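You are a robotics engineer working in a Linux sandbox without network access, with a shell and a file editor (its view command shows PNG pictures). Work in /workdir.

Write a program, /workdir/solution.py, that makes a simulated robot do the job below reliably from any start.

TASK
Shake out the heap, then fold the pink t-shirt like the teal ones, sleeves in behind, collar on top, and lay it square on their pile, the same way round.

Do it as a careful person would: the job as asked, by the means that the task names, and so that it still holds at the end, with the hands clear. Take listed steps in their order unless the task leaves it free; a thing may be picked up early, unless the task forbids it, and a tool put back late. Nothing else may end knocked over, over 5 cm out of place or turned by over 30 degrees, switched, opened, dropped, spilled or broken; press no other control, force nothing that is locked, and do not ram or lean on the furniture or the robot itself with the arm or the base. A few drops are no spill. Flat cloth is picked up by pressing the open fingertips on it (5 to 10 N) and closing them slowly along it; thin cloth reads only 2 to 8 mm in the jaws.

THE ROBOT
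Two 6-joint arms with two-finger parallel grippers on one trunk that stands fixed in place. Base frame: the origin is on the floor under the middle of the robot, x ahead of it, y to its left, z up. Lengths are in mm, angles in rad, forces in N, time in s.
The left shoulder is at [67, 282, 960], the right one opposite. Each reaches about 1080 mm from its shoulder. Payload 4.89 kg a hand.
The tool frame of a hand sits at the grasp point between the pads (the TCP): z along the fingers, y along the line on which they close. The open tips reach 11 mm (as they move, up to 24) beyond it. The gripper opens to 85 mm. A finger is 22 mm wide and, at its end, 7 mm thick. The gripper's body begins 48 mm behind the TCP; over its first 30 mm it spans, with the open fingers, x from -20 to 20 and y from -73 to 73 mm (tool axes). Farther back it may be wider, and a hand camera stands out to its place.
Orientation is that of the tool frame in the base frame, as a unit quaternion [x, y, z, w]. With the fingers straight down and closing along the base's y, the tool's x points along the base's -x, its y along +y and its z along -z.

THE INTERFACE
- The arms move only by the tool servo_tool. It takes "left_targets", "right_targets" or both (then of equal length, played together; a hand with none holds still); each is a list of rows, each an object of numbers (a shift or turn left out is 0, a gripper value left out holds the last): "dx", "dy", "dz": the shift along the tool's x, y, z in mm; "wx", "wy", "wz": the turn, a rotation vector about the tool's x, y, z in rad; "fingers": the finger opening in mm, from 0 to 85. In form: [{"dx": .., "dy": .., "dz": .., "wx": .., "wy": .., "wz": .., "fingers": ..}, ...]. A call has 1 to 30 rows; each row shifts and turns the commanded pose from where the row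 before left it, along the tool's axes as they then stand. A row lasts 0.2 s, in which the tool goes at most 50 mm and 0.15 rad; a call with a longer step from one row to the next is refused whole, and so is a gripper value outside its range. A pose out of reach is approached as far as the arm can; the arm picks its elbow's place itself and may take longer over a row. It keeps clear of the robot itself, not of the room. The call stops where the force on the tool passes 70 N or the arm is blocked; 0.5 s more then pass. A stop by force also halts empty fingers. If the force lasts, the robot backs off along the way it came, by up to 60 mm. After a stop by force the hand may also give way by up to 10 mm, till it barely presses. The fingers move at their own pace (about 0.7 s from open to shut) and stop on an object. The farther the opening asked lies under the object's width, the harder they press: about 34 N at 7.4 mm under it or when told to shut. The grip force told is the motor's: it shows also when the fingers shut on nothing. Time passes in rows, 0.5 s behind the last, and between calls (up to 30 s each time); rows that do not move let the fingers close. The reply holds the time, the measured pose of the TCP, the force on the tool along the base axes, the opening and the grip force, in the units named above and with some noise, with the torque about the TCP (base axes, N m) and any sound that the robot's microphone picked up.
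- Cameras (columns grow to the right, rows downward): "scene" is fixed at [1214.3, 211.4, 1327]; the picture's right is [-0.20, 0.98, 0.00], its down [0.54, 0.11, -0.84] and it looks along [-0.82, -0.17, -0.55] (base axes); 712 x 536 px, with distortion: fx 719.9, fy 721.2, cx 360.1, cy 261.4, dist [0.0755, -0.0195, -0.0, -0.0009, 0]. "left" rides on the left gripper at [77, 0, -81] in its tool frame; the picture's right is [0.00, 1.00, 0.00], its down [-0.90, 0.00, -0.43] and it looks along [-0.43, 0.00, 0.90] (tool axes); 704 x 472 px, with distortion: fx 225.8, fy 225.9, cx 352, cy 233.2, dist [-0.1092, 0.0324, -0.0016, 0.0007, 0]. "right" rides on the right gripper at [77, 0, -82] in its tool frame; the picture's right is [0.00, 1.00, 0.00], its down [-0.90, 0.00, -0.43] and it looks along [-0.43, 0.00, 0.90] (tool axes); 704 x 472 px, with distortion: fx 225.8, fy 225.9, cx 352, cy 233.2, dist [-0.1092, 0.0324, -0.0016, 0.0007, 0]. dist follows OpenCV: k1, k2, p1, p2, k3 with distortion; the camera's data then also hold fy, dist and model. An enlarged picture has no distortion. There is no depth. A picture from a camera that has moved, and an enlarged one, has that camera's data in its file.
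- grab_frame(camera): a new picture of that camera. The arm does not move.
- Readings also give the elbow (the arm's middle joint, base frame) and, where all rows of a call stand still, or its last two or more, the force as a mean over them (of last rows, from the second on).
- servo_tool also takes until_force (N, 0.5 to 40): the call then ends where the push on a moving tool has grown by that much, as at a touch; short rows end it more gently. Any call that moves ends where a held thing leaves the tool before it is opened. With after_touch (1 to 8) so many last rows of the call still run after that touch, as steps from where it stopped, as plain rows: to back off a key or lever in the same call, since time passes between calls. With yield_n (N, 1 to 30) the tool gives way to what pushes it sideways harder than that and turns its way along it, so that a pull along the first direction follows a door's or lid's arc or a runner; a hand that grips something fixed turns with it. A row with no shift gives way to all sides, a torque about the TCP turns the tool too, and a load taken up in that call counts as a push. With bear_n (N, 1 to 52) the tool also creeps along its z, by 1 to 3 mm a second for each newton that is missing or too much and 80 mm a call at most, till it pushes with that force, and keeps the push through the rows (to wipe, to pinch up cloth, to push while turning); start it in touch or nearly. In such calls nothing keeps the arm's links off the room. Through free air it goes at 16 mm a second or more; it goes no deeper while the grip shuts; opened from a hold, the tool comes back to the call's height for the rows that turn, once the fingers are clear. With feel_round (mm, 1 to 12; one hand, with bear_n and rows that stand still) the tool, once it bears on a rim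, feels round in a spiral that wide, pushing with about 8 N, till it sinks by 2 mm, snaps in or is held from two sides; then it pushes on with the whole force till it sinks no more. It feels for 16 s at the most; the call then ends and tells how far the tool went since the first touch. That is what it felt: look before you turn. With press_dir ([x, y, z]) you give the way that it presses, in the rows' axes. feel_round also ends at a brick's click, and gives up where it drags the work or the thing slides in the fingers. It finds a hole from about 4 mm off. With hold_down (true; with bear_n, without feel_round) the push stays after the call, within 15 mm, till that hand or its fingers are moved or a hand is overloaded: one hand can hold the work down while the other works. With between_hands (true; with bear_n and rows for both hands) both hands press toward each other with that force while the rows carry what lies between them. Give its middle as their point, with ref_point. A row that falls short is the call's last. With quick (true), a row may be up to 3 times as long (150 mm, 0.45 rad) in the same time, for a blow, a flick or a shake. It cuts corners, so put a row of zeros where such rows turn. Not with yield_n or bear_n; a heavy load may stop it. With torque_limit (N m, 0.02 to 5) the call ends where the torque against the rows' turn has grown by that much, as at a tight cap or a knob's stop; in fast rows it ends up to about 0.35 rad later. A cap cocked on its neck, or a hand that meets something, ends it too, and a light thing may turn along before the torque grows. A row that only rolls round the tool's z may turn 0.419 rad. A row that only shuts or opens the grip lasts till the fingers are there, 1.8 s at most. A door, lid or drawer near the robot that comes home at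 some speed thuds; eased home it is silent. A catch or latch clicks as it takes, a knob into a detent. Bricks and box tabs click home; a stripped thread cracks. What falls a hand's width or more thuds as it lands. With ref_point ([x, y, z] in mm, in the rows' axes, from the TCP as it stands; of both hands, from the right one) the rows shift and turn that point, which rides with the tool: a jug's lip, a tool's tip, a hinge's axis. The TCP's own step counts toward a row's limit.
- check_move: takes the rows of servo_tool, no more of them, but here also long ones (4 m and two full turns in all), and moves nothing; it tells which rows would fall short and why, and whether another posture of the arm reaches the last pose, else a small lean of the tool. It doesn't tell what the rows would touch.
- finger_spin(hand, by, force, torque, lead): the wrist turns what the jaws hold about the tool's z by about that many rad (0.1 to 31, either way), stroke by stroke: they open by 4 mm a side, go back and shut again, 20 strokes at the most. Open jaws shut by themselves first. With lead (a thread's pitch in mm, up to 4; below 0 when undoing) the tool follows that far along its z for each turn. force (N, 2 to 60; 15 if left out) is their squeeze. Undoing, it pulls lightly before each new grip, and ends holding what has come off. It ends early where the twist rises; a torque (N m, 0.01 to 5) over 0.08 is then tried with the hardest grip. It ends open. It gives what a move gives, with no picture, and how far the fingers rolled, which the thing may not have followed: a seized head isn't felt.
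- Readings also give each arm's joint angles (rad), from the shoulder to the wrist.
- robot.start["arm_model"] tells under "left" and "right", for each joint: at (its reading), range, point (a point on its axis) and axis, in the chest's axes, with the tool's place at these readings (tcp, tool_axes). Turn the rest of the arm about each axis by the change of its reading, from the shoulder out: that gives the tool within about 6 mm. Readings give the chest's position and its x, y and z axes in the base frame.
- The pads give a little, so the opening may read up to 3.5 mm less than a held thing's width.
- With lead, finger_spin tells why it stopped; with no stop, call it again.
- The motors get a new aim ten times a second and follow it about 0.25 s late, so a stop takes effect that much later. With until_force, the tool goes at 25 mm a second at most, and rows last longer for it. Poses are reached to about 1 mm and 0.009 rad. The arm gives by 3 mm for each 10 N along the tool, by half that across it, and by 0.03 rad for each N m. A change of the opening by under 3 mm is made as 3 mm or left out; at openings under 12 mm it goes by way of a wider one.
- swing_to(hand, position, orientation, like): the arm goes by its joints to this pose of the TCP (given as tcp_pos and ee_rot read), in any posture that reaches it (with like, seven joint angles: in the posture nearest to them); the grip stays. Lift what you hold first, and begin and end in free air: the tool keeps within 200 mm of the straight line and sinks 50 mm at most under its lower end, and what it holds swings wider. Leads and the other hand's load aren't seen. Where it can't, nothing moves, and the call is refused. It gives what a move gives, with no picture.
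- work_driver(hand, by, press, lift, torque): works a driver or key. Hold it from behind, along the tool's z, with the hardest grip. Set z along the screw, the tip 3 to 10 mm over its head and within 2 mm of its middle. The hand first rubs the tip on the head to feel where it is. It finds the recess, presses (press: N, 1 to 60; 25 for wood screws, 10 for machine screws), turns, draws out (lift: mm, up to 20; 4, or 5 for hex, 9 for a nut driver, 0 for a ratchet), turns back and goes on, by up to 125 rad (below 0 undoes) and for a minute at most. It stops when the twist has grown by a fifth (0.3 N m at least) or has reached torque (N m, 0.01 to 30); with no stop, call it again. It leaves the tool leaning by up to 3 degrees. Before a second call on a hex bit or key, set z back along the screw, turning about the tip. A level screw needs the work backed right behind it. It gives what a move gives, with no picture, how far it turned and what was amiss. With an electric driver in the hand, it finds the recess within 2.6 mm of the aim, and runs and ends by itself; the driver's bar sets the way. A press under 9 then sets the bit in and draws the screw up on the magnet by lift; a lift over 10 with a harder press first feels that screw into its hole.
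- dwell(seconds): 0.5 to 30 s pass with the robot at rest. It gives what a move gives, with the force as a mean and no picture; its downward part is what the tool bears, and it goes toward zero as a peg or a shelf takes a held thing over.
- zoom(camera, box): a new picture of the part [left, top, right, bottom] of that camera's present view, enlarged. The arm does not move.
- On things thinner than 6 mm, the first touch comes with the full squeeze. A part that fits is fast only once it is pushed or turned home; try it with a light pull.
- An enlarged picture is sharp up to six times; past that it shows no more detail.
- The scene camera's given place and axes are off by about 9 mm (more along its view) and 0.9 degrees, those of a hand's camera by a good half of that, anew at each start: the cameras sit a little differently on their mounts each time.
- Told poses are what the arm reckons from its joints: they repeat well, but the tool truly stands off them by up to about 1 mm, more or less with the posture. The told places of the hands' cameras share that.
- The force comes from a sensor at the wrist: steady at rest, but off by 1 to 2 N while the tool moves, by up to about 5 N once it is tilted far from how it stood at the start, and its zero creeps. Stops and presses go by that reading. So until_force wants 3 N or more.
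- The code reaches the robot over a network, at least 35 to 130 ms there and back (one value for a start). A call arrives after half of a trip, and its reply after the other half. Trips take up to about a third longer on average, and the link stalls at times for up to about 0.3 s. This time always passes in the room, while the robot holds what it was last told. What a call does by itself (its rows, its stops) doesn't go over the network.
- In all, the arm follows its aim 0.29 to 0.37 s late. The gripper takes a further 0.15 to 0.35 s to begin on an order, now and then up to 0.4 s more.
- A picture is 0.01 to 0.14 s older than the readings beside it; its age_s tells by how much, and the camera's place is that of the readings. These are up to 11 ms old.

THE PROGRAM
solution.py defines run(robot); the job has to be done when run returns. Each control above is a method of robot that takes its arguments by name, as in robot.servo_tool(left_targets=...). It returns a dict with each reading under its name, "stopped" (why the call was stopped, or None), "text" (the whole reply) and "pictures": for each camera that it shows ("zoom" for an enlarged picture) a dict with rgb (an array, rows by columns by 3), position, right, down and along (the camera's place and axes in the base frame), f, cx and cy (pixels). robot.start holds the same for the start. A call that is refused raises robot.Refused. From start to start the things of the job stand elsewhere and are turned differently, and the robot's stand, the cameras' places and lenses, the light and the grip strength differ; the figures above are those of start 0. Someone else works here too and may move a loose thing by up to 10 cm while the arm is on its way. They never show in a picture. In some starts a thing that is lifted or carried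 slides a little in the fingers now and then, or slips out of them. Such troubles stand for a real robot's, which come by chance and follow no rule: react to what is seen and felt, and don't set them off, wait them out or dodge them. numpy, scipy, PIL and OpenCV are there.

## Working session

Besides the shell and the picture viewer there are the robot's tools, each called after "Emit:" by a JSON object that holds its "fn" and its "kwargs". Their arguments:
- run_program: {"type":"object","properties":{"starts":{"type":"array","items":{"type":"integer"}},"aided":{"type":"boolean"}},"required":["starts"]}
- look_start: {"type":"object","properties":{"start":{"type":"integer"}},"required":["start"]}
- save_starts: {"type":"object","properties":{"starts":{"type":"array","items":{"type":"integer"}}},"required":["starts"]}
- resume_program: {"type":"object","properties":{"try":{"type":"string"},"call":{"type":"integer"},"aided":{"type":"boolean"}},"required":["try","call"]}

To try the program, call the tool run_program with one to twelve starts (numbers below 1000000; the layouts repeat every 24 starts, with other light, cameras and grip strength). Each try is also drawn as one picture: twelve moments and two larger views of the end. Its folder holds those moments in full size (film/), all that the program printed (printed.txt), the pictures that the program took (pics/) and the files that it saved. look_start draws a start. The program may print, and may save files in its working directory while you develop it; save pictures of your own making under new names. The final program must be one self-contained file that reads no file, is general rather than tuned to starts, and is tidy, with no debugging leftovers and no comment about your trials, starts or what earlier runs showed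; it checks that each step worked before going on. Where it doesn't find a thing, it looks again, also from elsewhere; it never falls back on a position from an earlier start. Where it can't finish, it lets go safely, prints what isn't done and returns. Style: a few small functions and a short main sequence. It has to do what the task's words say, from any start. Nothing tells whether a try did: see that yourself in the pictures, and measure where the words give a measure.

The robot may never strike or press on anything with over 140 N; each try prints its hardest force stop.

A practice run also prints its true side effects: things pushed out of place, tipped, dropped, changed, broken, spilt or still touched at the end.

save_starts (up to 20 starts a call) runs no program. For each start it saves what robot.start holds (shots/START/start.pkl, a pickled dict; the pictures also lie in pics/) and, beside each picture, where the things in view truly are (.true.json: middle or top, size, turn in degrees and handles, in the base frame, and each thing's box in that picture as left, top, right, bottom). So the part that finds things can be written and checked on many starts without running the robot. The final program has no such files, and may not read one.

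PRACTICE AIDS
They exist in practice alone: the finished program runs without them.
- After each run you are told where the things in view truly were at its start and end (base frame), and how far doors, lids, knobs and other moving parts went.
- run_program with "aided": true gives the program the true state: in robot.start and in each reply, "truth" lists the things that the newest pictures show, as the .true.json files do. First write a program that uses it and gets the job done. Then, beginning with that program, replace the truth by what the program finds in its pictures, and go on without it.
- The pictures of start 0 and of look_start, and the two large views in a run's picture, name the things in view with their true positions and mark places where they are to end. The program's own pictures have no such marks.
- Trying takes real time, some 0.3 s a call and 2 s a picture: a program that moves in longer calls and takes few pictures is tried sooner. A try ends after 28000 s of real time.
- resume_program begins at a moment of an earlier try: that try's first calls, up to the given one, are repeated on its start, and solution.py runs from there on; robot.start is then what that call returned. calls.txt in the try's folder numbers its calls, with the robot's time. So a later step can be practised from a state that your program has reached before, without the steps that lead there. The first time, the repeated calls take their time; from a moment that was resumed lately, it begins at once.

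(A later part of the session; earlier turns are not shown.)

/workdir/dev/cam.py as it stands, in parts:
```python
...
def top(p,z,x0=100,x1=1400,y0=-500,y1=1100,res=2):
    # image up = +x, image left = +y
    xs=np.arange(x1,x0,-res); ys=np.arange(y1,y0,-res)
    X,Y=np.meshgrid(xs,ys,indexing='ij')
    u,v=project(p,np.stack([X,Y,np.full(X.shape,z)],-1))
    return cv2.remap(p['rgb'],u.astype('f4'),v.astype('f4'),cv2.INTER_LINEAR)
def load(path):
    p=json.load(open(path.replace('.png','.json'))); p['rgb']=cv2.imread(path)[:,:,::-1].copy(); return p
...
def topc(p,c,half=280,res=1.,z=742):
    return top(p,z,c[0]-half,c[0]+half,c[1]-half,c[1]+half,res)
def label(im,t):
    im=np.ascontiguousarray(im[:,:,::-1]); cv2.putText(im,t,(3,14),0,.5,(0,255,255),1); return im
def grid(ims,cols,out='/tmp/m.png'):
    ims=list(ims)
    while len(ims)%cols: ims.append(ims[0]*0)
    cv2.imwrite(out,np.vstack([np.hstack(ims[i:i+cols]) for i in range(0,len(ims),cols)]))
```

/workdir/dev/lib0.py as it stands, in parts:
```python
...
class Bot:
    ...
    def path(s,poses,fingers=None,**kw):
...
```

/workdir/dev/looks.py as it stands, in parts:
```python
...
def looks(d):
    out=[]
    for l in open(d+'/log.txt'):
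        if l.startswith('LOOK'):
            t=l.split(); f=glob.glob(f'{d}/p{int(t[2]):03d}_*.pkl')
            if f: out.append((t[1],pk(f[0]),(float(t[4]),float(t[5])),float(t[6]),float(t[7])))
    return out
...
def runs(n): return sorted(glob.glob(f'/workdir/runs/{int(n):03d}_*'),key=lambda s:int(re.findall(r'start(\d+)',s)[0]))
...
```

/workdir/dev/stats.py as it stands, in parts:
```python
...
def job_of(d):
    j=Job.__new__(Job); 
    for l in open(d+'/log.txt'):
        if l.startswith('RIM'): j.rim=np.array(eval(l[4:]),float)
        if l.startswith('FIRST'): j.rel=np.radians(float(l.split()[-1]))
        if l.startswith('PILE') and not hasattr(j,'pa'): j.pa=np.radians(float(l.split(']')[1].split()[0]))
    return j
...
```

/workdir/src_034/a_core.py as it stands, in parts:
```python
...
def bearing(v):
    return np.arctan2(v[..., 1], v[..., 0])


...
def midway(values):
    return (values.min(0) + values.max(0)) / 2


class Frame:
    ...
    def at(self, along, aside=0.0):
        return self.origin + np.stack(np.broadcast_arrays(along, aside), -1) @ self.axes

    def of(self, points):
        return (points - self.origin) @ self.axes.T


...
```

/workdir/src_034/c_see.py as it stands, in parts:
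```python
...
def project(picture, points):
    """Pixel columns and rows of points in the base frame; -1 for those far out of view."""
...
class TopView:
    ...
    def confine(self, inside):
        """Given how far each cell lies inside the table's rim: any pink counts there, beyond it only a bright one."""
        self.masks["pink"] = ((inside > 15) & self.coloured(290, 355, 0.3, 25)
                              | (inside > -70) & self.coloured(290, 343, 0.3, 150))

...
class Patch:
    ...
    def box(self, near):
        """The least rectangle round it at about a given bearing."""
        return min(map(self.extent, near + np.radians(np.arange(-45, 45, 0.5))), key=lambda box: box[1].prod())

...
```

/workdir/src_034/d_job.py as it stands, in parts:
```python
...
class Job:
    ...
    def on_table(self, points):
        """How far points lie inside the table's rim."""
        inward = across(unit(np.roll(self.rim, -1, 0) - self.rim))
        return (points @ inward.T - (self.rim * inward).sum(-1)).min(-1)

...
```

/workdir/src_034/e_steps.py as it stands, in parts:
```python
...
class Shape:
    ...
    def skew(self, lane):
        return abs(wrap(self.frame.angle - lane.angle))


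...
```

View /tmp/m.png

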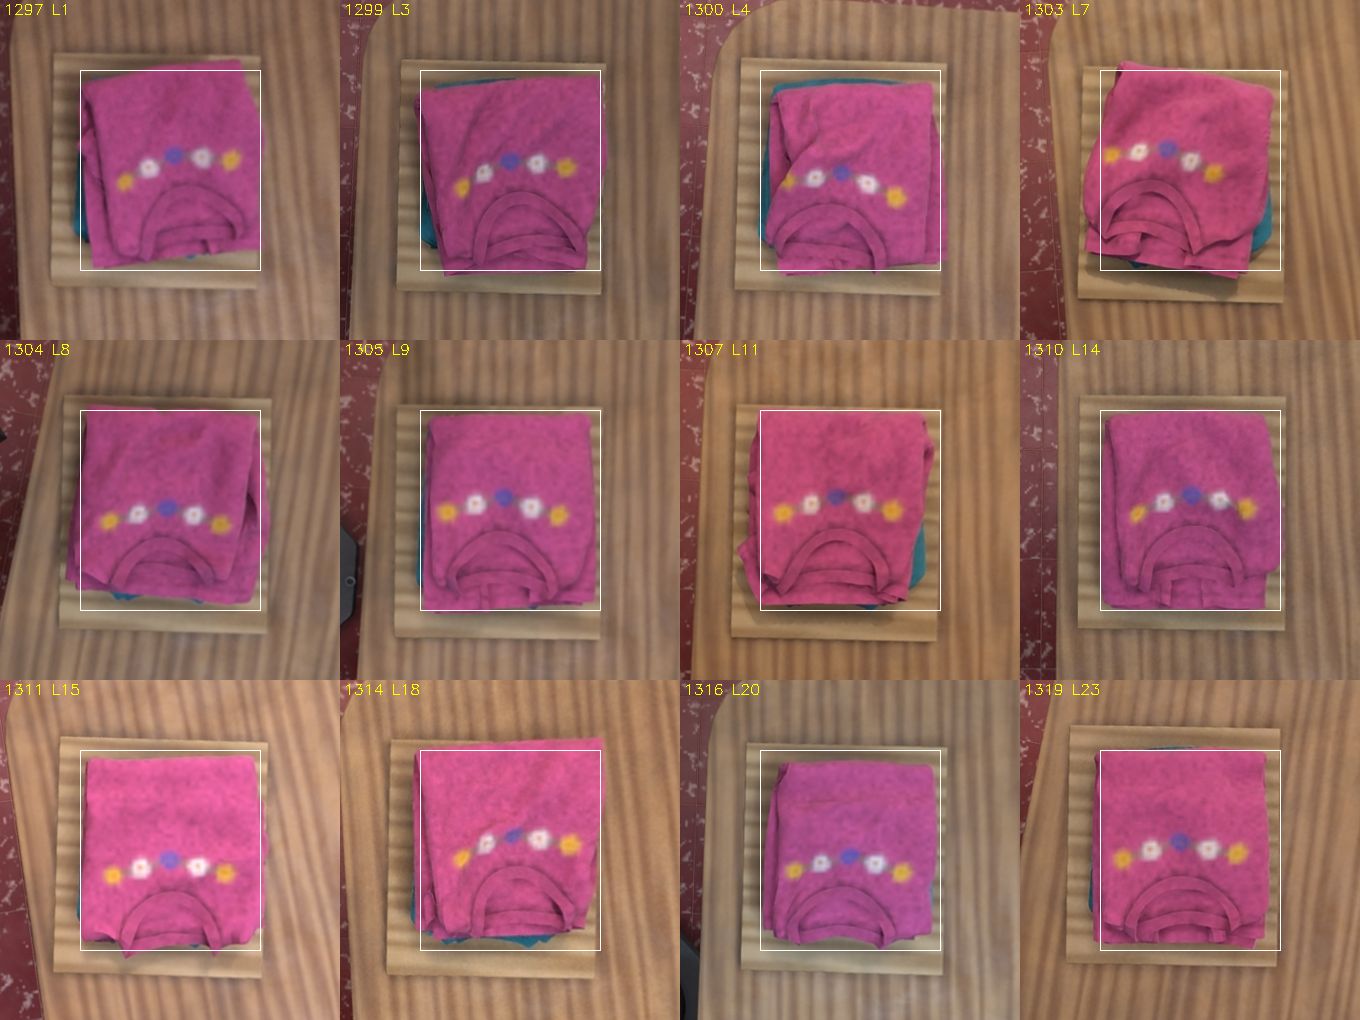

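```bash
cd /workdir; cat > dev/before.py <<'E'
import sys,glob,pickle; sys.path.insert(0,'/workdir/dev')
import numpy as np, cv2
from cam import load, project, grid, label
G={}; exec(''.join(open('/workdir/src/'+f).read() for f in('a_core.py','b_plan.py','c_see.py')),G)
TopView,Patch,Frame,wrap=(G[k] for k in('TopView','Patch','Frame','wrap'))
L=pickle.load(open('/workdir/dev/layouts.pkl','rb'))
ims=[]
for d in sorted(glob.glob(f'/workdir/runs/{sys.argv[1]}_*')):
    s=int(d.split('start')[1].split('_')[0]); top=L[s%24]['things']['folded teal t-shirt']; T=Frame(top['centre'][:2],np.radians(top['yaw']-90))
    zs=sorted(glob.glob(d+'/pics/*_zoom.png')); p=load(zs[-2]); pos=np.array(p['position']); al=np.array(p['along'])
    v=TopView(p,pos[:2]+al[:2]*200,750); P=Patch(v,'pink')
    pr=P.print; ang=np.arctan2(*np.linalg.eigh(np.cov(pr.T))[1][:,0][::-1]); ang+=np.pi*(abs(wrap(ang-T.angle))>np.pi/2)
    b,h=P.box(ang); n=int(zs[-1].split('/')[-1][:3])-int(zs[-2].split('/')[-1][:3])
    print(s,'calls after',n,'rel %.0f'%np.degrees(wrap(b.angle-T.angle)),np.round(2*h),'print off %.0f'%b.of(pr)[:,1].mean())
    a=np.arange(170,-170,-1.0); A,B=np.meshgrid(a,a,indexing='ij'); pts=b.at(A,B); u,w=project(p,np.dstack([pts,np.full(A.shape,750.)]))
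    im=cv2.remap(p['rgb'],u.astype('f4'),w.astype('f4'),cv2.INTER_LINEAR); im=label(im,f'{s} L{s%24} n{n}'); cv2.rectangle(im,(80,70),(260,270),(255,255,255),1); ims.append(im)
grid(ims,4,'/tmp/b.png')
E
python dev/before.py 034
```

```text
1297 calls after 25 rel 7 [195. 180.] print off -1
1299 calls after 25 rel 19 [189. 195.] print off -16
1300 calls after 25 rel -4 [191. 170.] print off -7
1303 calls after 25 rel 8 [195. 178.] print off -17
1304 calls after 25 rel -8 [189. 188.] print off -6
1305 calls after 13 rel -4 [194. 169.] print off 0
1307 calls after 24 rel 73 [191. 179.] print off -0
1310 calls after 25 rel -4 [247. 187.] print off -9
1311 calls after 13 rel 8 [202. 173.] print off 7
1314 calls after 24 rel 49 [198. 192.] print off -12
1316 calls after 13 rel -2 [182. 165.] print off 0
1319 calls after 13 rel -10 [205. 169.] print off -3
```

View /tmp/b.png

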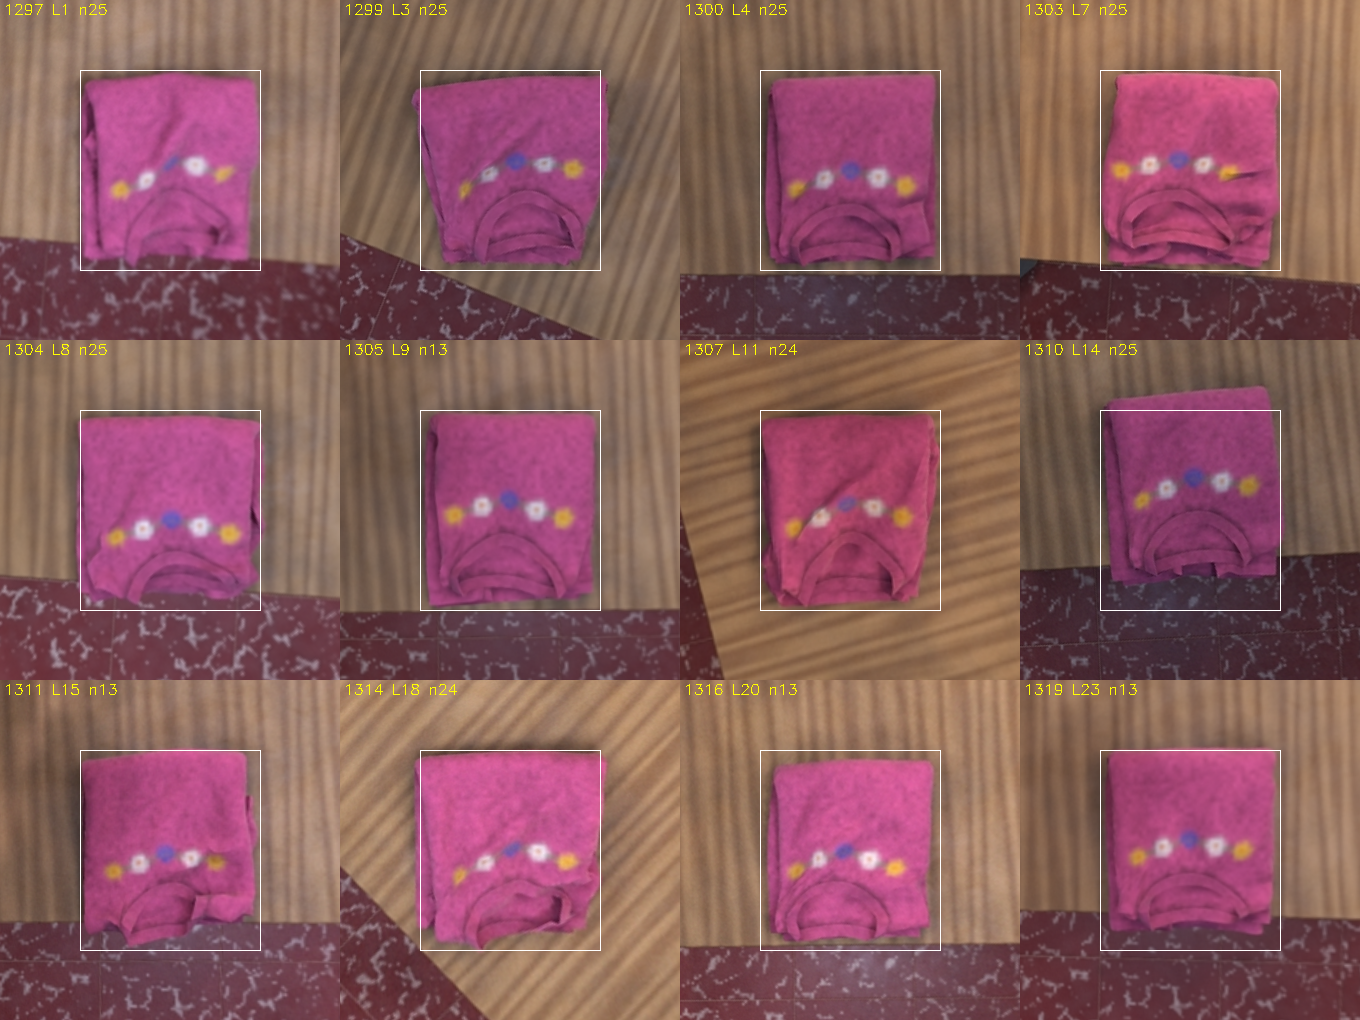

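View /workdir/runs/034_start1303/film.png

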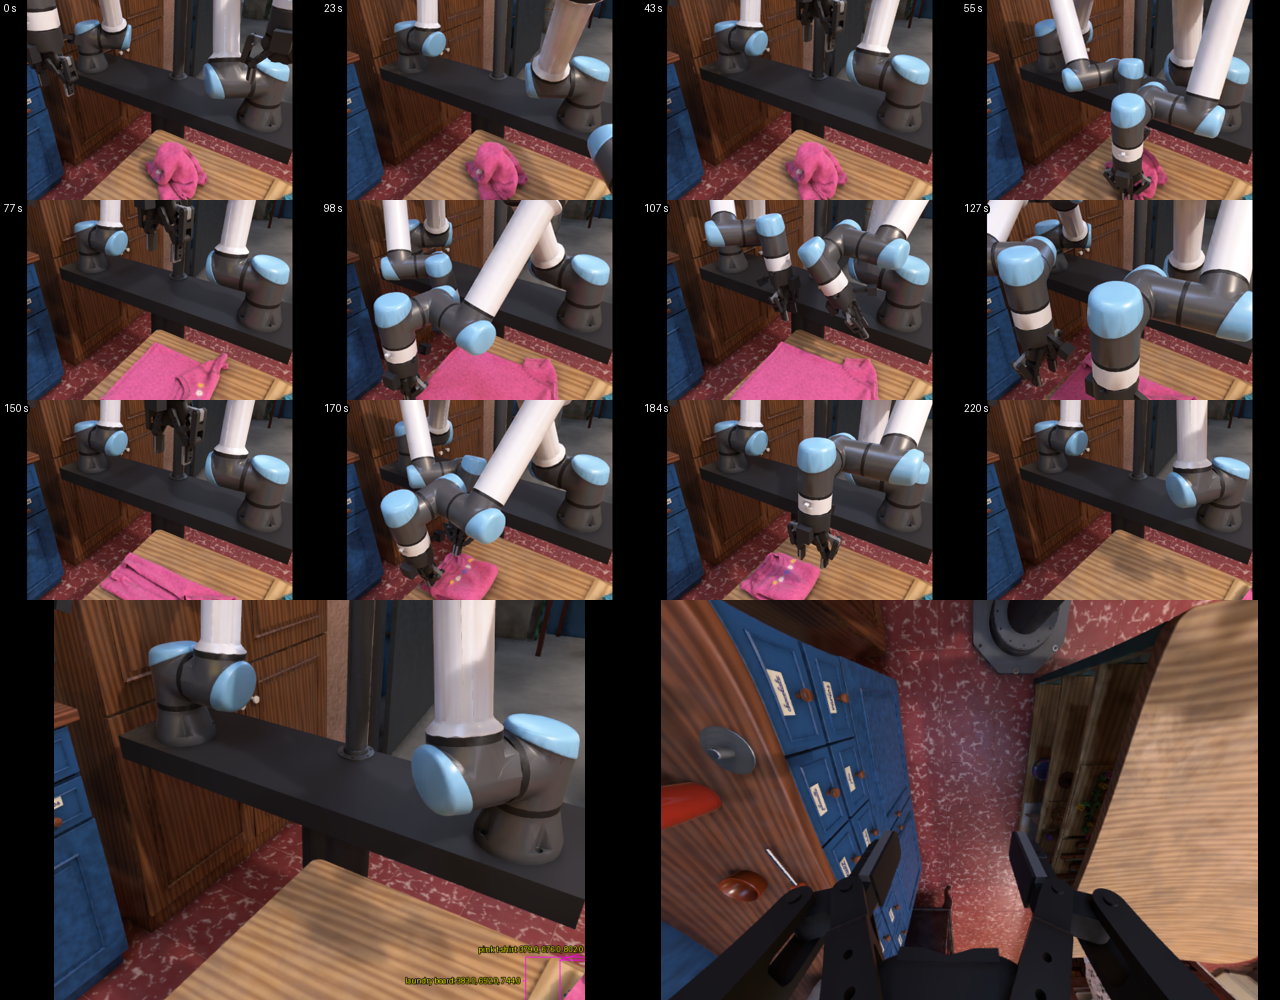

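```bash
cd /workdir; cat > dev/skew.py <<'E'
import sys,re,pickle; sys.path.insert(0,'/workdir/dev')
from stats import *
G={}; exec(''.join(open('/workdir/src/'+f).read() for f in('a_core.py','b_plan.py','c_see.py')),G); globals().update({k:v for k,v in G.items() if k in('TopView','Patch','Frame','wrap','midway','bearing','norm')})
L=pickle.load(open('/workdir/dev/layouts.pkl','rb'))
rows=[]
for n in sys.argv[1:]:
  for d in runs(n):
    s=int(d.split('start')[1].split('_')[0]); top=L[s%24]['things']['folded teal t-shirt']; T=Frame(top['centre'][:2],np.radians(top['yaw']-90)); LK=looks(d)
    if not any(x[0]=='smooth' for x in LK): continue
    out=f'{s} L{s%24:<2d}'; r=[]
    for want,z in(('again',750),('placed',800),('smooth',800)):
        c=[x for x in LK if x[0]==want]
        if not c: break
        tag,p,c,_,turn=c[-1]; v=TopView(p,c,z); v.confine(job_of(d).on_table(v.places)); P=Patch(v,'pink'); b,h=P.box(turn+np.pi/2)
        F=b if want=='again' else T
        q=F.of(P.print); pa=np.degrees(wrap(2*(bearing(np.linalg.eigh(np.cov(P.print.T))[1][:,0])-F.angle))/2)
        t=np.degrees(wrap(b.angle-F.angle)); o=F.of(b.origin)[1]
        out+=f' | {want} w{2*h[1]:.0f} fill{P.area/(4*h.prod()):.2f} turn{t:5.1f} off{o:4.0f} print off{midway(q)[1]:4.0f} ang{pa:4.0f} w{np.ptp(q[:,1]):4.0f}'; r+=[2*h[1],t,o,midway(q)[1],pa,np.ptp(q[:,1])]
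    print(out)
    if len(r)==18: rows.append(r)
R=np.array(rows); np.set_printoptions(precision=1,suppress=True,linewidth=200); print(len(R)); print(R.mean(0).reshape(3,6)); print(R.std(0).reshape(3,6)); np.save('/tmp/skew.npy',R)
print('smoothing change',(R[:,12:]-R[:,6:12]).mean(0),(R[:,12:]-R[:,6:12]).std(0))
print('corr before print off/ang vs placed turn, off',np.corrcoef(R[:,[3,4,7,8,9,10]].T))
E
python dev/skew.py 029 030 031 033 2>&1 | tail -60
```

```text
1177 L1  | again w175 fill0.91 turn  0.0 off   0 print off  -8 ang   2 w 123 | placed w169 fill0.92 turn  8.9 off   1 print off  -8 ang   6 w  94 | smooth w185 fill0.90 turn  8.4 off   4 print off  -1 ang   5 w 120
1179 L3  | again w176 fill0.93 turn  0.0 off   0 print off   1 ang   3 w 123 | placed w176 fill0.93 turn  0.2 off   3 print off   1 ang   2 w 119 | smooth w184 fill0.92 turn  1.7 off   7 print off   6 ang   2 w 125
1180 L4  | again w181 fill0.95 turn  0.0 off   0 print off  -2 ang   0 w 123 | placed w174 fill0.95 turn  2.0 off   8 print off  10 ang  -0 w 118 | smooth w181 fill0.95 turn  2.0 off   5 print off   5 ang  -1 w 122
1181 L5  | again w201 fill0.92 turn  0.0 off   0 print off   7 ang  -0 w 120 | placed w192 fill0.93 turn  0.8 off   5 print off  12 ang  -1 w 111 | smooth w203 fill0.91 turn  1.3 off   3 print off   8 ang  -0 w 120
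1187 L11 | again w184 fill0.92 turn  0.0 off   0 print off  10 ang  -2 w 118 | placed w176 fill0.94 turn -4.9 off   9 print off  12 ang  -6 w  95 | smooth w189 fill0.95 turn -2.9 off   7 print off   9 ang  -3 w 119
1198 L22 | again w184 fill0.88 turn  0.0 off   0 print off   2 ang   9 w 115 | placed w186 fill0.89 turn -3.3 off   7 print off   2 ang   8 w 116 | smooth w193 fill0.89 turn  0.2 off   8 print off   6 ang   6 w 118
1208 L8  | again w179 fill0.88 turn  0.0 off   0 print off   8 ang   1 w 121 | placed w174 fill0.93 turn  6.0 off  -6 print off  -2 ang   9 w 107 | smooth w183 fill0.93 turn  3.5 off   1 print off  10 ang   4 w 115
1225 L1  | again w170 fill0.95 turn  0.0 off   0 print off  -6 ang  -3 w 128 | placed w169 fill0.94 turn  7.8 off  -6 print off  -6 ang   5 w 118 | smooth w170 fill0.94 turn  7.3 off  -5 print off   2 ang   6 w 124
1227 L3  | again w181 fill0.87 turn  0.0 off   0 print off  11 ang  28 w  65 | placed w181 fill0.91 turn -5.7 off   9 print off  15 ang  22 w  64 | smooth w184 fill0.91 turn -6.7 off  10 print off  17 ang  19 w  67
1231 L7  | again w173 fill0.95 turn  0.0 off   0 print off   1 ang  -1 w 123 | placed w174 fill0.94 turn -0.5 off  12 print off  15 ang  -3 w 121 | smooth w180 fill0.93 turn -0.0 off   8 print off   8 ang  -1 w 124
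1232 L8  | again w180 fill0.89 turn  0.0 off   0 print off  10 ang   5 w 126 | placed w168 fill0.95 turn -4.5 off  10 print off  13 ang  -5 w 118 | smooth w176 fill0.93 turn -5.0 off   7 print off   8 ang  -8 w 120
1235 L11 | again w193 fill0.87 turn  0.0 off   0 print off  10 ang   1 w 122 | placed w185 fill0.92 turn -0.8 off   3 print off   5 ang   2 w 116 | smooth w189 fill0.93 turn -0.8 off   1 print off  -3 ang   2 w 120
1242 L18 | again w174 fill0.87 turn  0.0 off   0 print off  -5 ang   9 w 120 | placed w173 fill0.92 turn -1.2 off  12 print off   6 ang   3 w 117 | smooth w174 fill0.92 turn -0.7 off  14 print off   5 ang   3 w 118
1246 L22 | again w181 fill0.87 turn  0.0 off   0 print off   2 ang   3 w 120 | placed w186 fill0.87 turn  5.1 off  -5 print off  -3 ang  10 w 120 | smooth w187 fill0.87 turn  6.1 off  -5 print off   0 ang   7 w 124
1276 L4  | again w175 fill0.94 turn  0.0 off   0 print off   5 ang  -4 w 126 | placed w168 fill0.96 turn-11.1 off  18 print off  23 ang -18 w 111 | smooth w172 fill0.96 turn-11.1 off  18 print off  23 ang -15 w 120
1277 L5  | again w181 fill0.93 turn  0.0 off   0 print off   7 ang  -1 w 128 | placed w180 fill0.94 turn  2.5 off  -4 print off   4 ang  -0 w 120 | smooth w188 fill0.93 turn  3.5 off  -3 print off   3 ang   1 w 128
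1285 L13 | again w176 fill0.91 turn  0.0 off   0 print off  -2 ang   3 w 122 | placed w165 fill0.96 turn -1.9 off  11 print off   6 ang  -1 w 103 | smooth w172 fill0.95 turn -1.4 off  11 print off   6 ang  -0 w 127
1286 L14 | again w184 fill0.89 turn  0.0 off   0 print off   5 ang  -3 w 129 | placed w180 fill0.94 turn -0.2 off   4 print off   9 ang   0 w 122 | smooth w191 fill0.91 turn -0.2 off  -3 print off  -6 ang  -1 w 123
1290 L18 | again w200 fill0.87 turn  0.0 off   0 print off  12 ang   3 w 124 | placed w196 fill0.93 turn  1.7 off  -8 print off   2 ang   8 w 115 | smooth w200 fill0.94 turn  3.2 off  -8 print off  -0 ang   6 w 125
1291 L19 | again w184 fill0.90 turn  0.0 off   0 print off   6 ang   3 w 107 | placed w192 fill0.92 turn  1.8 off -13 print off  -4 ang   2 w 109 | smooth w197 fill0.91 turn  2.8 off -10 print off   4 ang   1 w 115
20
[[181.5   0.    0.    3.7   2.9 119.1]
 [178.2   0.1   3.4   5.6   2.1 110.7]
 [184.9   0.6   3.5   5.5   1.4 118.7]]
[[ 8.   0.   0.   6.   6.8 13.4]
 [ 8.7  4.7  7.9  7.9  7.7 13.3]
 [ 9.   4.5  7.4  6.5  6.5 12.4]]
smoothing change [ 6.7  0.4  0.1 -0.1 -0.6  7.9] [3.9 1.2 3.1 6.4 1.9 7.5]
corr before print off/ang vs placed turn, off [[ 1.   0.1 -0.4 -0.1  0.4  0. ]
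 [ 0.1  1.  -0.2  0.1  0.1  0.7]
 [-0.4 -0.2  1.  -0.7 -0.8  0.4]
 [-0.1  0.1 -0.7  1.   0.8 -0.4]
 [ 0.4  0.1 -0.8  0.8  1.  -0.5]
 [ 0.   0.7  0.4 -0.4 -0.5  1. ]]
```

Emit:
{"fn": "run_program", "kwargs": {"starts": [1320,1322,1325,1326,1330,1332,1333,1336,1337,1339,1341,1342]}}

```text
start 1320: the program ran to its end; ended at 223 s after 142 calls; force stops 0; side effects: none; picture: runs/035_start1320/film.png
truly, at the start (base frame, mm): pink t-shirt middle [718.0, 7.0, 773.0], its own corners (two of the hem, then the upper outer ends) [[632.0, 49.0, 746.0], [686.0, -21.0, 742.0], [733.0, -98.0, 742.0], [748.0, 104.0, 741.0]], the middle of its top edge [809.0, -23.0, 755.0], 23% lying open; folded teal t-shirt middle [474.0, 314.0, 779.0], turned -138.0 degrees; folded teal t-shirt middle [474.0, 306.0, 759.0], turned -140.0 degrees; laundry board middle [475.0, 306.0, 744.0], turned -139.0 degrees
truly, at the end (base frame, mm): pink t-shirt middle [454.0, 317.0, 803.0], its own corners (two of the hem, then the upper outer ends) [[505.0, 273.0, 799.0], [503.0, 233.0, 800.0], [466.0, 285.0, 804.0], [445.0, 358.0, 803.0]], the middle of its top edge [516.0, 242.0, 803.0], 26% lying open; folded teal t-shirt middle [474.0, 314.0, 779.0], turned -138.0 degrees; folded teal t-shirt middle [474.0, 306.0, 759.0], turned -140.0 degrees; laundry board middle [475.0, 306.0, 744.0], turned -139.0 degrees

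start 1322: the program ran to its end; ended at 181 s after 109 calls; force stops 0; side effects: none; picture: runs/035_start1322/film.png
truly, at the start (base frame, mm): pink t-shirt middle [687.0, -232.0, 773.0], its own corners (two of the hem, then the upper outer ends) [[668.0, -138.0, 746.0], [645.0, -224.0, 742.0], [612.0, -307.0, 742.0], [782.0, -198.0, 741.0]], the middle of its top edge [717.0, -323.0, 755.0], 23% lying open; folded teal t-shirt middle [697.0, 137.0, 779.0], turned 174.0 degrees; folded teal t-shirt middle [691.0, 132.0, 759.0], turned 171.0 degrees; laundry board middle [693.0, 131.0, 744.0], turned 173.0 degrees
truly, at the end (base frame, mm): pink t-shirt middle [700.0, 139.0, 802.0], its own corners (two of the hem, then the upper outer ends) [[721.0, 61.0, 798.0], [659.0, 66.0, 802.0], [705.0, 129.0, 794.0], [778.0, 106.0, 801.0]], the middle of its top edge [683.0, 41.0, 792.0], 28% lying open; folded teal t-shirt middle [697.0, 137.0, 779.0], turned 174.0 degrees; folded teal t-shirt middle [691.0, 132.0, 759.0], turned 171.0 degrees; laundry board middle [693.0, 131.0, 744.0], turned 173.0 degrees

start 1325: the program ran to its end; ended at 198 s after 126 calls; force stops 0; side effects: none; picture: runs/035_start1325/film.png
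truly, at the start (base frame, mm): pink t-shirt middle [744.0, 71.0, 773.0], its own corners (two of the hem, then the upper outer ends) [[741.0, 167.0, 746.0], [704.0, 86.0, 742.0], [657.0, 9.0, 742.0], [843.0, 89.0, 741.0]], the middle of its top edge [759.0, -24.0, 755.0], 23% lying open; folded teal t-shirt middle [701.0, 478.0, 779.0], turned -177.0 degrees; folded teal t-shirt middle [696.0, 471.0, 759.0], turned -180.0 degrees; laundry board middle [697.0, 471.0, 744.0], turned -179.0 degrees
truly, at the end (base frame, mm): pink t-shirt middle [699.0, 483.0, 803.0], its own corners (two of the hem, then the upper outer ends) [[735.0, 385.0, 801.0], [670.0, 387.0, 799.0], [638.0, 479.0, 798.0], [766.0, 542.0, 808.0]], the middle of its top edge [703.0, 391.0, 798.0], 28% lying open; folded teal t-shirt middle [702.0, 478.0, 779.0], turned -177.0 degrees; folded teal t-shirt middle [696.0, 472.0, 759.0], turned -180.0 degrees; laundry board middle [697.0, 471.0, 744.0], turned -179.0 degrees

start 1326: the program ran to its end; ended at 251 s after 153 calls; force stops 0; side effects: none; picture: runs/035_start1326/film.png
truly, at the start (base frame, mm): pink t-shirt middle [595.0, -150.0, 773.0], its own corners (two of the hem, then the upper outer ends) [[578.0, -56.0, 746.0], [554.0, -141.0, 742.0], [520.0, -225.0, 742.0], [691.0, -116.0, 741.0]], the middle of its top edge [626.0, -241.0, 755.0], 23% lying open; folded teal t-shirt middle [551.0, 271.0, 779.0], turned -178.0 degrees; folded teal t-shirt middle [546.0, 264.0, 759.0], turned 179.0 degrees; laundry board middle [547.0, 264.0, 744.0], turned -179.0 degrees
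truly, at the end (base frame, mm): pink t-shirt middle [557.0, 275.0, 803.0], its own corners (two of the hem, then the upper outer ends) [[600.0, 175.0, 802.0], [496.0, 189.0, 807.0], [583.0, 253.0, 815.0], [604.0, 284.0, 799.0]], the middle of its top edge [559.0, 187.0, 799.0], 29% lying open; folded teal t-shirt middle [551.0, 271.0, 779.0], turned -178.0 degrees; folded teal t-shirt middle [546.0, 264.0, 759.0], turned 179.0 degrees; laundry board middle [547.0, 264.0, 744.0], turned -179.0 degrees

start 1330: the program ran to its end; ended at 176 s after 115 calls; force stops 0; side effects: none; picture: runs/035_start1330/film.png
truly, at the start (base frame, mm): pink t-shirt middle [680.0, 30.0, 773.0], its own corners (two of the hem, then the upper outer ends) [[683.0, 125.0, 746.0], [641.0, 47.0, 742.0], [589.0, -27.0, 742.0], [780.0, 41.0, 741.0]], the middle of its top edge [689.0, -66.0, 755.0], 22% lying open; folded teal t-shirt middle [635.0, 398.0, 779.0], turned -177.0 degrees; folded teal t-shirt middle [630.0, 391.0, 759.0], turned 180.0 degrees; laundry board middle [631.0, 391.0, 744.0], turned -179.0 degrees
truly, at the end (base frame, mm): pink t-shirt middle [626.0, 409.0, 803.0], its own corners (two of the hem, then the upper outer ends) [[639.0, 326.0, 798.0], [588.0, 317.0, 799.0], [569.0, 439.0, 801.0], [667.0, 386.0, 806.0]], the middle of its top edge [618.0, 318.0, 797.0], 27% lying open; folded teal t-shirt middle [635.0, 398.0, 779.0], turned -177.0 degrees; folded teal t-shirt middle [630.0, 391.0, 759.0], turned 180.0 degrees; laundry board middle [631.0, 391.0, 744.0], turned -179.0 degrees

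start 1332: the program ran to its end; ended at 184 s after 117 calls; force stops 0; side effects: none; picture: runs/035_start1332/film.png
truly, at the start (base frame, mm): pink t-shirt middle [625.0, -133.0, 773.0], its own corners (two of the hem, then the upper outer ends) [[635.0, -38.0, 746.0], [587.0, -113.0, 742.0], [531.0, -183.0, 742.0], [726.0, -129.0, 741.0]], the middle of its top edge [627.0, -229.0, 755.0], 22% lying open; folded teal t-shirt middle [642.0, 265.0, 779.0], turned 175.0 degrees; folded teal t-shirt middle [636.0, 259.0, 759.0], turned 172.0 degrees; laundry board middle [637.0, 259.0, 744.0], turned 174.0 degrees
truly, at the end (base frame, mm): pink t-shirt middle [648.0, 275.0, 803.0], its own corners (two of the hem, then the upper outer ends) [[662.0, 181.0, 800.0], [622.0, 178.0, 804.0], [645.0, 286.0, 800.0], [696.0, 304.0, 799.0]], the middle of its top edge [635.0, 177.0, 805.0], 26% lying open; folded teal t-shirt middle [642.0, 265.0, 779.0], turned 175.0 degrees; folded teal t-shirt middle [636.0, 259.0, 759.0], turned 172.0 degrees; laundry board middle [637.0, 259.0, 744.0], turned 174.0 degrees

start 1333: the program ran to its end; ended at 209 s after 134 calls; force stops 0; side effects: none; picture: runs/035_start1333/film.png
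truly, at the start (base frame, mm): pink t-shirt middle [754.0, 69.0, 773.0], its own corners (two of the hem, then the upper outer ends) [[765.0, 164.0, 746.0], [717.0, 90.0, 742.0], [659.0, 20.0, 742.0], [855.0, 72.0, 741.0]], the middle of its top edge [755.0, -27.0, 755.0], 23% lying open; folded teal t-shirt middle [697.0, 472.0, 779.0], turned 172.0 degrees; folded teal t-shirt middle [690.0, 467.0, 759.0], turned 170.0 degrees; laundry board middle [692.0, 466.0, 744.0], turned 171.0 degrees
truly, at the end (base frame, mm): pink t-shirt middle [698.0, 486.0, 802.0], its own corners (two of the hem, then the upper outer ends) [[711.0, 380.0, 800.0], [646.0, 394.0, 800.0], [664.0, 508.0, 801.0], [778.0, 516.0, 805.0]], the middle of its top edge [677.0, 399.0, 795.0], 28% lying open; folded teal t-shirt middle [697.0, 472.0, 779.0], turned 172.0 degrees; folded teal t-shirt middle [691.0, 467.0, 759.0], turned 170.0 degrees; laundry board middle [692.0, 466.0, 744.0], turned 171.0 degrees

start 1336: the program ran to its end; ended at 208 s after 130 calls; force stops 0; side effects: none; picture: runs/035_start1336/film.png
truly, at the start (base frame, mm): pink t-shirt middle [615.0, -207.0, 773.0], its own corners (two of the hem, then the upper outer ends) [[626.0, -112.0, 746.0], [578.0, -187.0, 742.0], [520.0, -256.0, 742.0], [716.0, -203.0, 741.0]], the middle of its top edge [616.0, -303.0, 755.0], 23% lying open; folded teal t-shirt middle [557.0, 240.0, 779.0], turned 170.0 degrees; folded teal t-shirt middle [551.0, 235.0, 759.0], turned 167.0 degrees; laundry board middle [552.0, 234.0, 744.0], turned 169.0 degrees
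truly, at the end (base frame, mm): pink t-shirt middle [558.0, 241.0, 804.0], its own corners (two of the hem, then the upper outer ends) [[557.0, 141.0, 805.0], [506.0, 149.0, 800.0], [510.0, 258.0, 798.0], [622.0, 211.0, 800.0]], the middle of its top edge [567.0, 174.0, 807.0], 28% lying open; folded teal t-shirt middle [557.0, 240.0, 779.0], turned 170.0 degrees; folded teal t-shirt middle [551.0, 235.0, 759.0], turned 167.0 degrees; laundry board middle [552.0, 234.0, 744.0], turned 169.0 degrees

start 1337: the program ran to its end; ended at 193 s after 122 calls; force stops 0; side effects: none; picture: runs/035_start1337/film.png
truly, at the start (base frame, mm): pink t-shirt middle [473.0, -171.0, 773.0], its own corners (two of the hem, then the upper outer ends) [[526.0, -91.0, 746.0], [449.0, -136.0, 742.0], [367.0, -173.0, 742.0], [565.0, -213.0, 741.0]], the middle of its top edge [431.0, -258.0, 755.0], 23% lying open; folded teal t-shirt middle [736.0, 169.0, 779.0], turned 148.0 degrees; folded teal t-shirt middle [728.0, 166.0, 759.0], turned 145.0 degrees; laundry board middle [729.0, 165.0, 744.0], turned 147.0 degrees
truly, at the end (base frame, mm): pink t-shirt middle [743.0, 181.0, 803.0], its own corners (two of the hem, then the upper outer ends) [[704.0, 79.0, 800.0], [654.0, 109.0, 802.0], [758.0, 226.0, 795.0], [826.0, 178.0, 812.0]], the middle of its top edge [692.0, 109.0, 796.0], 28% lying open; folded teal t-shirt middle [736.0, 169.0, 779.0], turned 148.0 degrees; folded teal t-shirt middle [728.0, 166.0, 759.0], turned 145.0 degrees; laundry board middle [729.0, 165.0, 744.0], turned 147.0 degrees

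start 1339: the program ran to its end; ended at 196 s after 120 calls; force stops 0; side effects: none; picture: runs/035_start1339/film.png
truly, at the start (base frame, mm): pink t-shirt middle [587.0, 67.0, 773.0], its own corners (two of the hem, then the upper outer ends) [[561.0, 159.0, 746.0], [545.0, 71.0, 742.0], [518.0, -14.0, 742.0], [679.0, 109.0, 741.0]], the middle of its top edge [624.0, -21.0, 755.0], 23% lying open; folded teal t-shirt middle [607.0, 459.0, 779.0], turned 174.0 degrees; folded teal t-shirt middle [601.0, 454.0, 759.0], turned 171.0 degrees; laundry board middle [602.0, 453.0, 744.0], turned 172.0 degrees
truly, at the end (base frame, mm): pink t-shirt middle [604.0, 475.0, 801.0], its own corners (two of the hem, then the upper outer ends) [[602.0, 371.0, 802.0], [552.0, 385.0, 806.0], [607.0, 497.0, 795.0], [660.0, 498.0, 799.0]], the middle of its top edge [585.0, 387.0, 799.0], 29% lying open; folded teal t-shirt middle [608.0, 459.0, 779.0], turned 174.0 degrees; folded teal t-shirt middle [601.0, 454.0, 759.0], turned 171.0 degrees; laundry board middle [602.0, 453.0, 744.0], turned 172.0 degrees

start 1341: the program ran to its end; ended at 194 s after 119 calls; force stops 0; side effects: none; picture: runs/035_start1341/film.png
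truly, at the start (base frame, mm): pink t-shirt middle [736.0, -321.0, 773.0], its own corners (two of the hem, then the upper outer ends) [[741.0, -226.0, 746.0], [698.0, -304.0, 742.0], [646.0, -378.0, 742.0], [837.0, -310.0, 741.0]], the middle of its top edge [745.0, -417.0, 755.0], 22% lying open; folded teal t-shirt middle [641.0, 128.0, 779.0], turned -174.0 degrees; folded teal t-shirt middle [636.0, 121.0, 759.0], turned -177.0 degrees; laundry board middle [638.0, 121.0, 744.0], turned -176.0 degrees
truly, at the end (base frame, mm): pink t-shirt middle [641.0, 131.0, 803.0], its own corners (two of the hem, then the upper outer ends) [[665.0, 38.0, 800.0], [629.0, 33.0, 804.0], [659.0, 120.0, 809.0], [709.0, 187.0, 797.0]], the middle of its top edge [646.0, 37.0, 802.0], 25% lying open; folded teal t-shirt middle [641.0, 128.0, 779.0], turned -174.0 degrees; folded teal t-shirt middle [636.0, 121.0, 759.0], turned -177.0 degrees; laundry board middle [638.0, 121.0, 744.0], turned -176.0 degrees

start 1342: the program ran to its end; ended at 230 s after 132 calls; force stops 0; side effects: none; picture: runs/035_start1342/film.png
truly, at the start (base frame, mm): pink t-shirt middle [607.0, 192.0, 773.0], its own corners (two of the hem, then the upper outer ends) [[600.0, 287.0, 746.0], [567.0, 204.0, 742.0], [525.0, 125.0, 742.0], [706.0, 216.0, 741.0]], the middle of its top edge [628.0, 98.0, 755.0], 23% lying open; folded teal t-shirt middle [658.0, 634.0, 779.0], turned 171.0 degrees; folded teal t-shirt middle [651.0, 629.0, 759.0], turned 169.0 degrees; laundry board middle [653.0, 628.0, 744.0], turned 170.0 degrees
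truly, at the end (base frame, mm): pink t-shirt middle [658.0, 645.0, 803.0], its own corners (two of the hem, then the upper outer ends) [[667.0, 572.0, 798.0], [602.0, 557.0, 796.0], [581.0, 672.0, 798.0], [690.0, 666.0, 794.0]], the middle of its top edge [634.0, 555.0, 800.0], 29% lying open; folded teal t-shirt middle [661.0, 651.0, 779.0], turned 171.0 degrees; folded teal t-shirt middle [651.0, 629.0, 759.0], turned 169.0 degrees; laundry board middle [653.0, 628.0, 744.0], turned 170.0 degrees
```

```bash
cd /workdir; cat runs/035_*/printed.txt; python dev/final.py 035; cmp solution.py solution_034.py.bak && echo unchanged
```

```text
1320 L0  187x161 fill 0.90 out  6 print 124 turn   0.0 edges collar  -3 fold  -9 far -20 near   1
1322 L2  204x186 fill 0.91 out  6 print 131 turn   0.5 edges collar  12 fold  -6 far   6 near  -1
1325 L5  197x194 fill 0.93 out  4 print 125 turn   0.0 edges collar  -5 fold   4 far  -5 near  19
1326 L6  189x190 fill 0.94 out  2 print 129 turn   0.0 edges collar   2 fold -12 far   7 near   3
1330 L10 184x180 fill 0.92 out  8 print 129 turn  -3.0 edges collar  -8 fold  -4 far -19 near  22
1332 L12 191x172 fill 0.94 out  3 print 128 turn   2.0 edges collar   2 fold  -9 far  -1 near  -4
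1333 L13 194x180 fill 0.96 out  3 print 130 turn  -3.5 edges collar  -4 fold   2 far -10 near  17
1336 L16 192x189 fill 0.90 out  3 print 113 turn   0.5 edges collar   2 fold  -8 far   5 near   4
1337 L17 197x177 fill 0.93 out  7 print 130 turn   0.5 edges collar   3 fold  -4 far  -7 near   3
1339 L19 193x185 fill 0.95 out  3 print 131 turn  -7.5 edges collar   4 fold   4 far   6 near   9
1341 L21 189x167 fill 0.93 out  5 print 126 turn   1.5 edges collar  -3 fold  -4 far  -3 near -11
1342 L22 190x194 fill 0.92 out  5 print 120 turn   2.5 edges collar  -8 fold   2 far   6 near   8
unchanged
```

View /tmp/m.png

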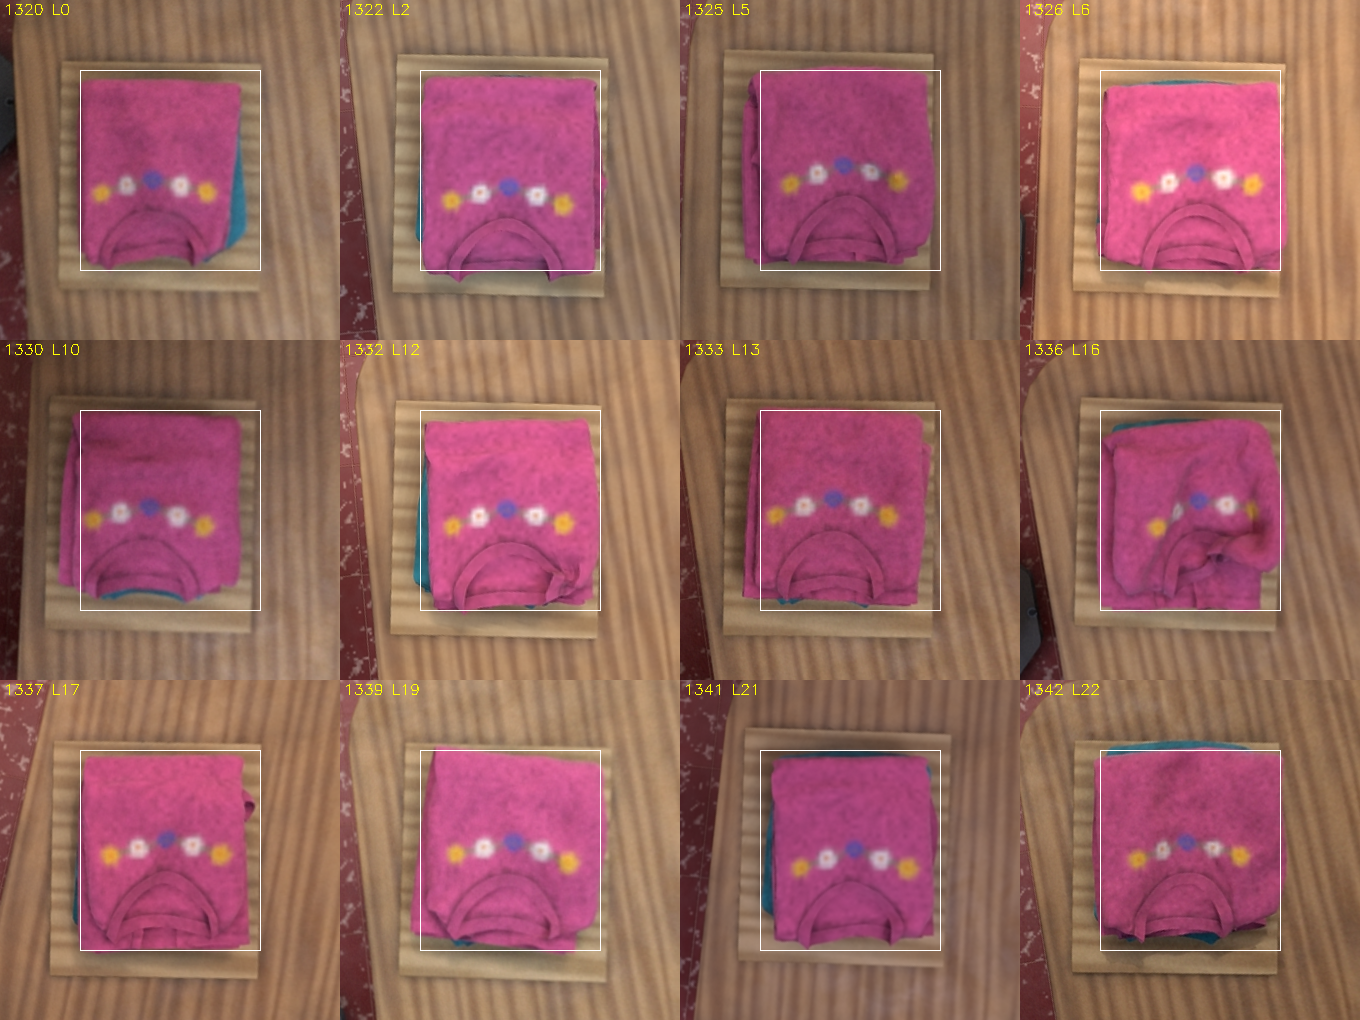

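```bash
cd /workdir; python - <<'E'
import sys,glob; sys.path.insert(0,'dev')
from cam import *
d='runs/035_start1336'; zs=sorted(glob.glob(d+'/pics/*_zoom.png')); ims=[]
for z in zs[-9:]:
    p=load(z); c=np.array(p['position'])[:2]+np.array(p['along'])[:2]*150
    ims.append(label(topc(p,c,half=300,res=1.5,z=745),z.split('/')[-1]))
grid(ims,3)
E
head -c 1500 runs/035_start1336/calls.txt; echo; sed -n '92,112p' runs/035_start1336/calls.txt | cut -c1-220; for d in runs/034_* runs/035_*; do echo -n "${d#runs/} zooms $(ls $d/pics/*_zoom.png | wc -l) scenes $(ls $d/pics/*_scene.png | wc -l); "; done
```

```text
1 1.6 s servo_tool
2 1.7 s grab_frame
3 1.8 s grab_frame
4 5.1 s servo_tool
5 5.2 s zoom
6 7.5 s servo_tool
7 7.6 s zoom
8 10.0 s servo_tool
9 10.9 s servo_tool
10 17.4 s servo_tool
11 18.3 s servo_tool
12 19.5 s servo_tool
13 20.8 s servo_tool
14 25.2 s servo_tool
15 26.3 s servo_tool
16 27.7 s servo_tool
17 27.8 s zoom
18 28.0 s grab_frame
19 30.6 s servo_tool
20 30.7 s zoom
21 33.8 s servo_tool
22 33.9 s zoom
23 35.6 s servo_tool
24 35.7 s zoom
25 35.9 s grab_frame
26 39.3 s servo_tool
27 39.4 s zoom
28 39.9 s grab_frame
29 44.8 s servo_tool
30 44.9 s grab_frame
31 46.6 s servo_tool
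32 47.7 s servo_tool
33 50.4 s servo_tool
34 51.3 s servo_tool
35 54.4 s servo_tool
36 58.2 s servo_tool
37 60.2 s servo_tool
38 63.7 s servo_tool
39 65.9 s servo_tool
40 67.9 s servo_tool
41 70.9 s servo_tool
42 71.0 s zoom
43 71.5 s grab_frame
44 74.6 s servo_tool
45 74.7 s grab_frame
46 76.4 s servo_tool
47 77.5 s servo_tool
48 78.8 s servo_tool
49 79.8 s servo_tool
50 83.3 s servo_tool
51 85.1 s servo_tool
52 89.8 s servo_tool
53 91.3 s servo_tool
54 92.4 s servo_tool
55 94.8 s servo_tool
56 94.9 s zoom
57 95.5 s grab_frame
58 98.6 s servo_tool
59 98.7 s grab_frame
60 100.5 s servo_tool
61 101.6 s servo_tool
62 103.5 s servo_tool
63 104.4 s servo_tool
64 107.8 s servo_tool
65 109.1 s servo_tool
66 111.1 s servo_tool
67 114.0 s servo_tool
68 114.1 s zoom
69 114.5 s grab_frame
70 117.2 s servo_tool
71 117.3 s grab_frame
72 119.9 s servo_tool
73 121.0 s servo_tool
74 122.3 s servo_tool
75 123.
92 146.9 s servo_tool
93 150.4 s servo_tool
94 152.0 s servo_tool
95 153.1 s servo_tool
96 157.2 s servo_tool
97 157.3 s zoom
98 157.7 s grab_frame
99 159.7 s servo_tool
100 159.8 s grab_frame
101 162.1 s servo_tool
102 165.0 s servo_tool
103 165.9 s servo_tool
104 168.6 s servo_tool
105 168.7 s zoom
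106 169.3 s grab_frame
107 172.2 s servo_tool
108 172.3 s grab_frame
109 174.0 s servo_tool
110 176.9 s servo_tool
111 177.8 s servo_tool
112 180.5 s servo_tool
034_start1297 zooms 13 scenes 14; 034_start1299 zooms 15 scenes 18; 034_start1300 zooms 15 scenes 14; 034_start1303 zooms 17 scenes 18; 034_start1304 zooms 15 scenes 18; 034_start1305 zooms 15 scenes 14; 034_start1307 zooms 17 scenes 18; 034_start1310 zooms 15 scenes 14; 034_start1311 zooms 17 scenes 18; 034_start1314 zooms 15 scenes 18; 034_start1316 zooms 15 scenes 14; 034_start1319 zooms 15 scenes 14; 035_start1320 zooms 18 scenes 20; 035_start1322 zooms 15 scenes 14; 035_start1325 zooms 15 scenes 14; 035_start1326 zooms 18 scenes 20; 035_start1330 zooms 15 scenes 14; 035_start1332 zooms 15 scenes 14; 035_start1333 zooms 15 scenes 14; 035_start1336 zooms 17 scenes 18; 035_start1337 zooms 16 scenes 16; 035_start1339 zooms 15 scenes 14; 035_start1341 zooms 15 scenes 14; 035_start1342 zooms 16 scenes 16; 
```

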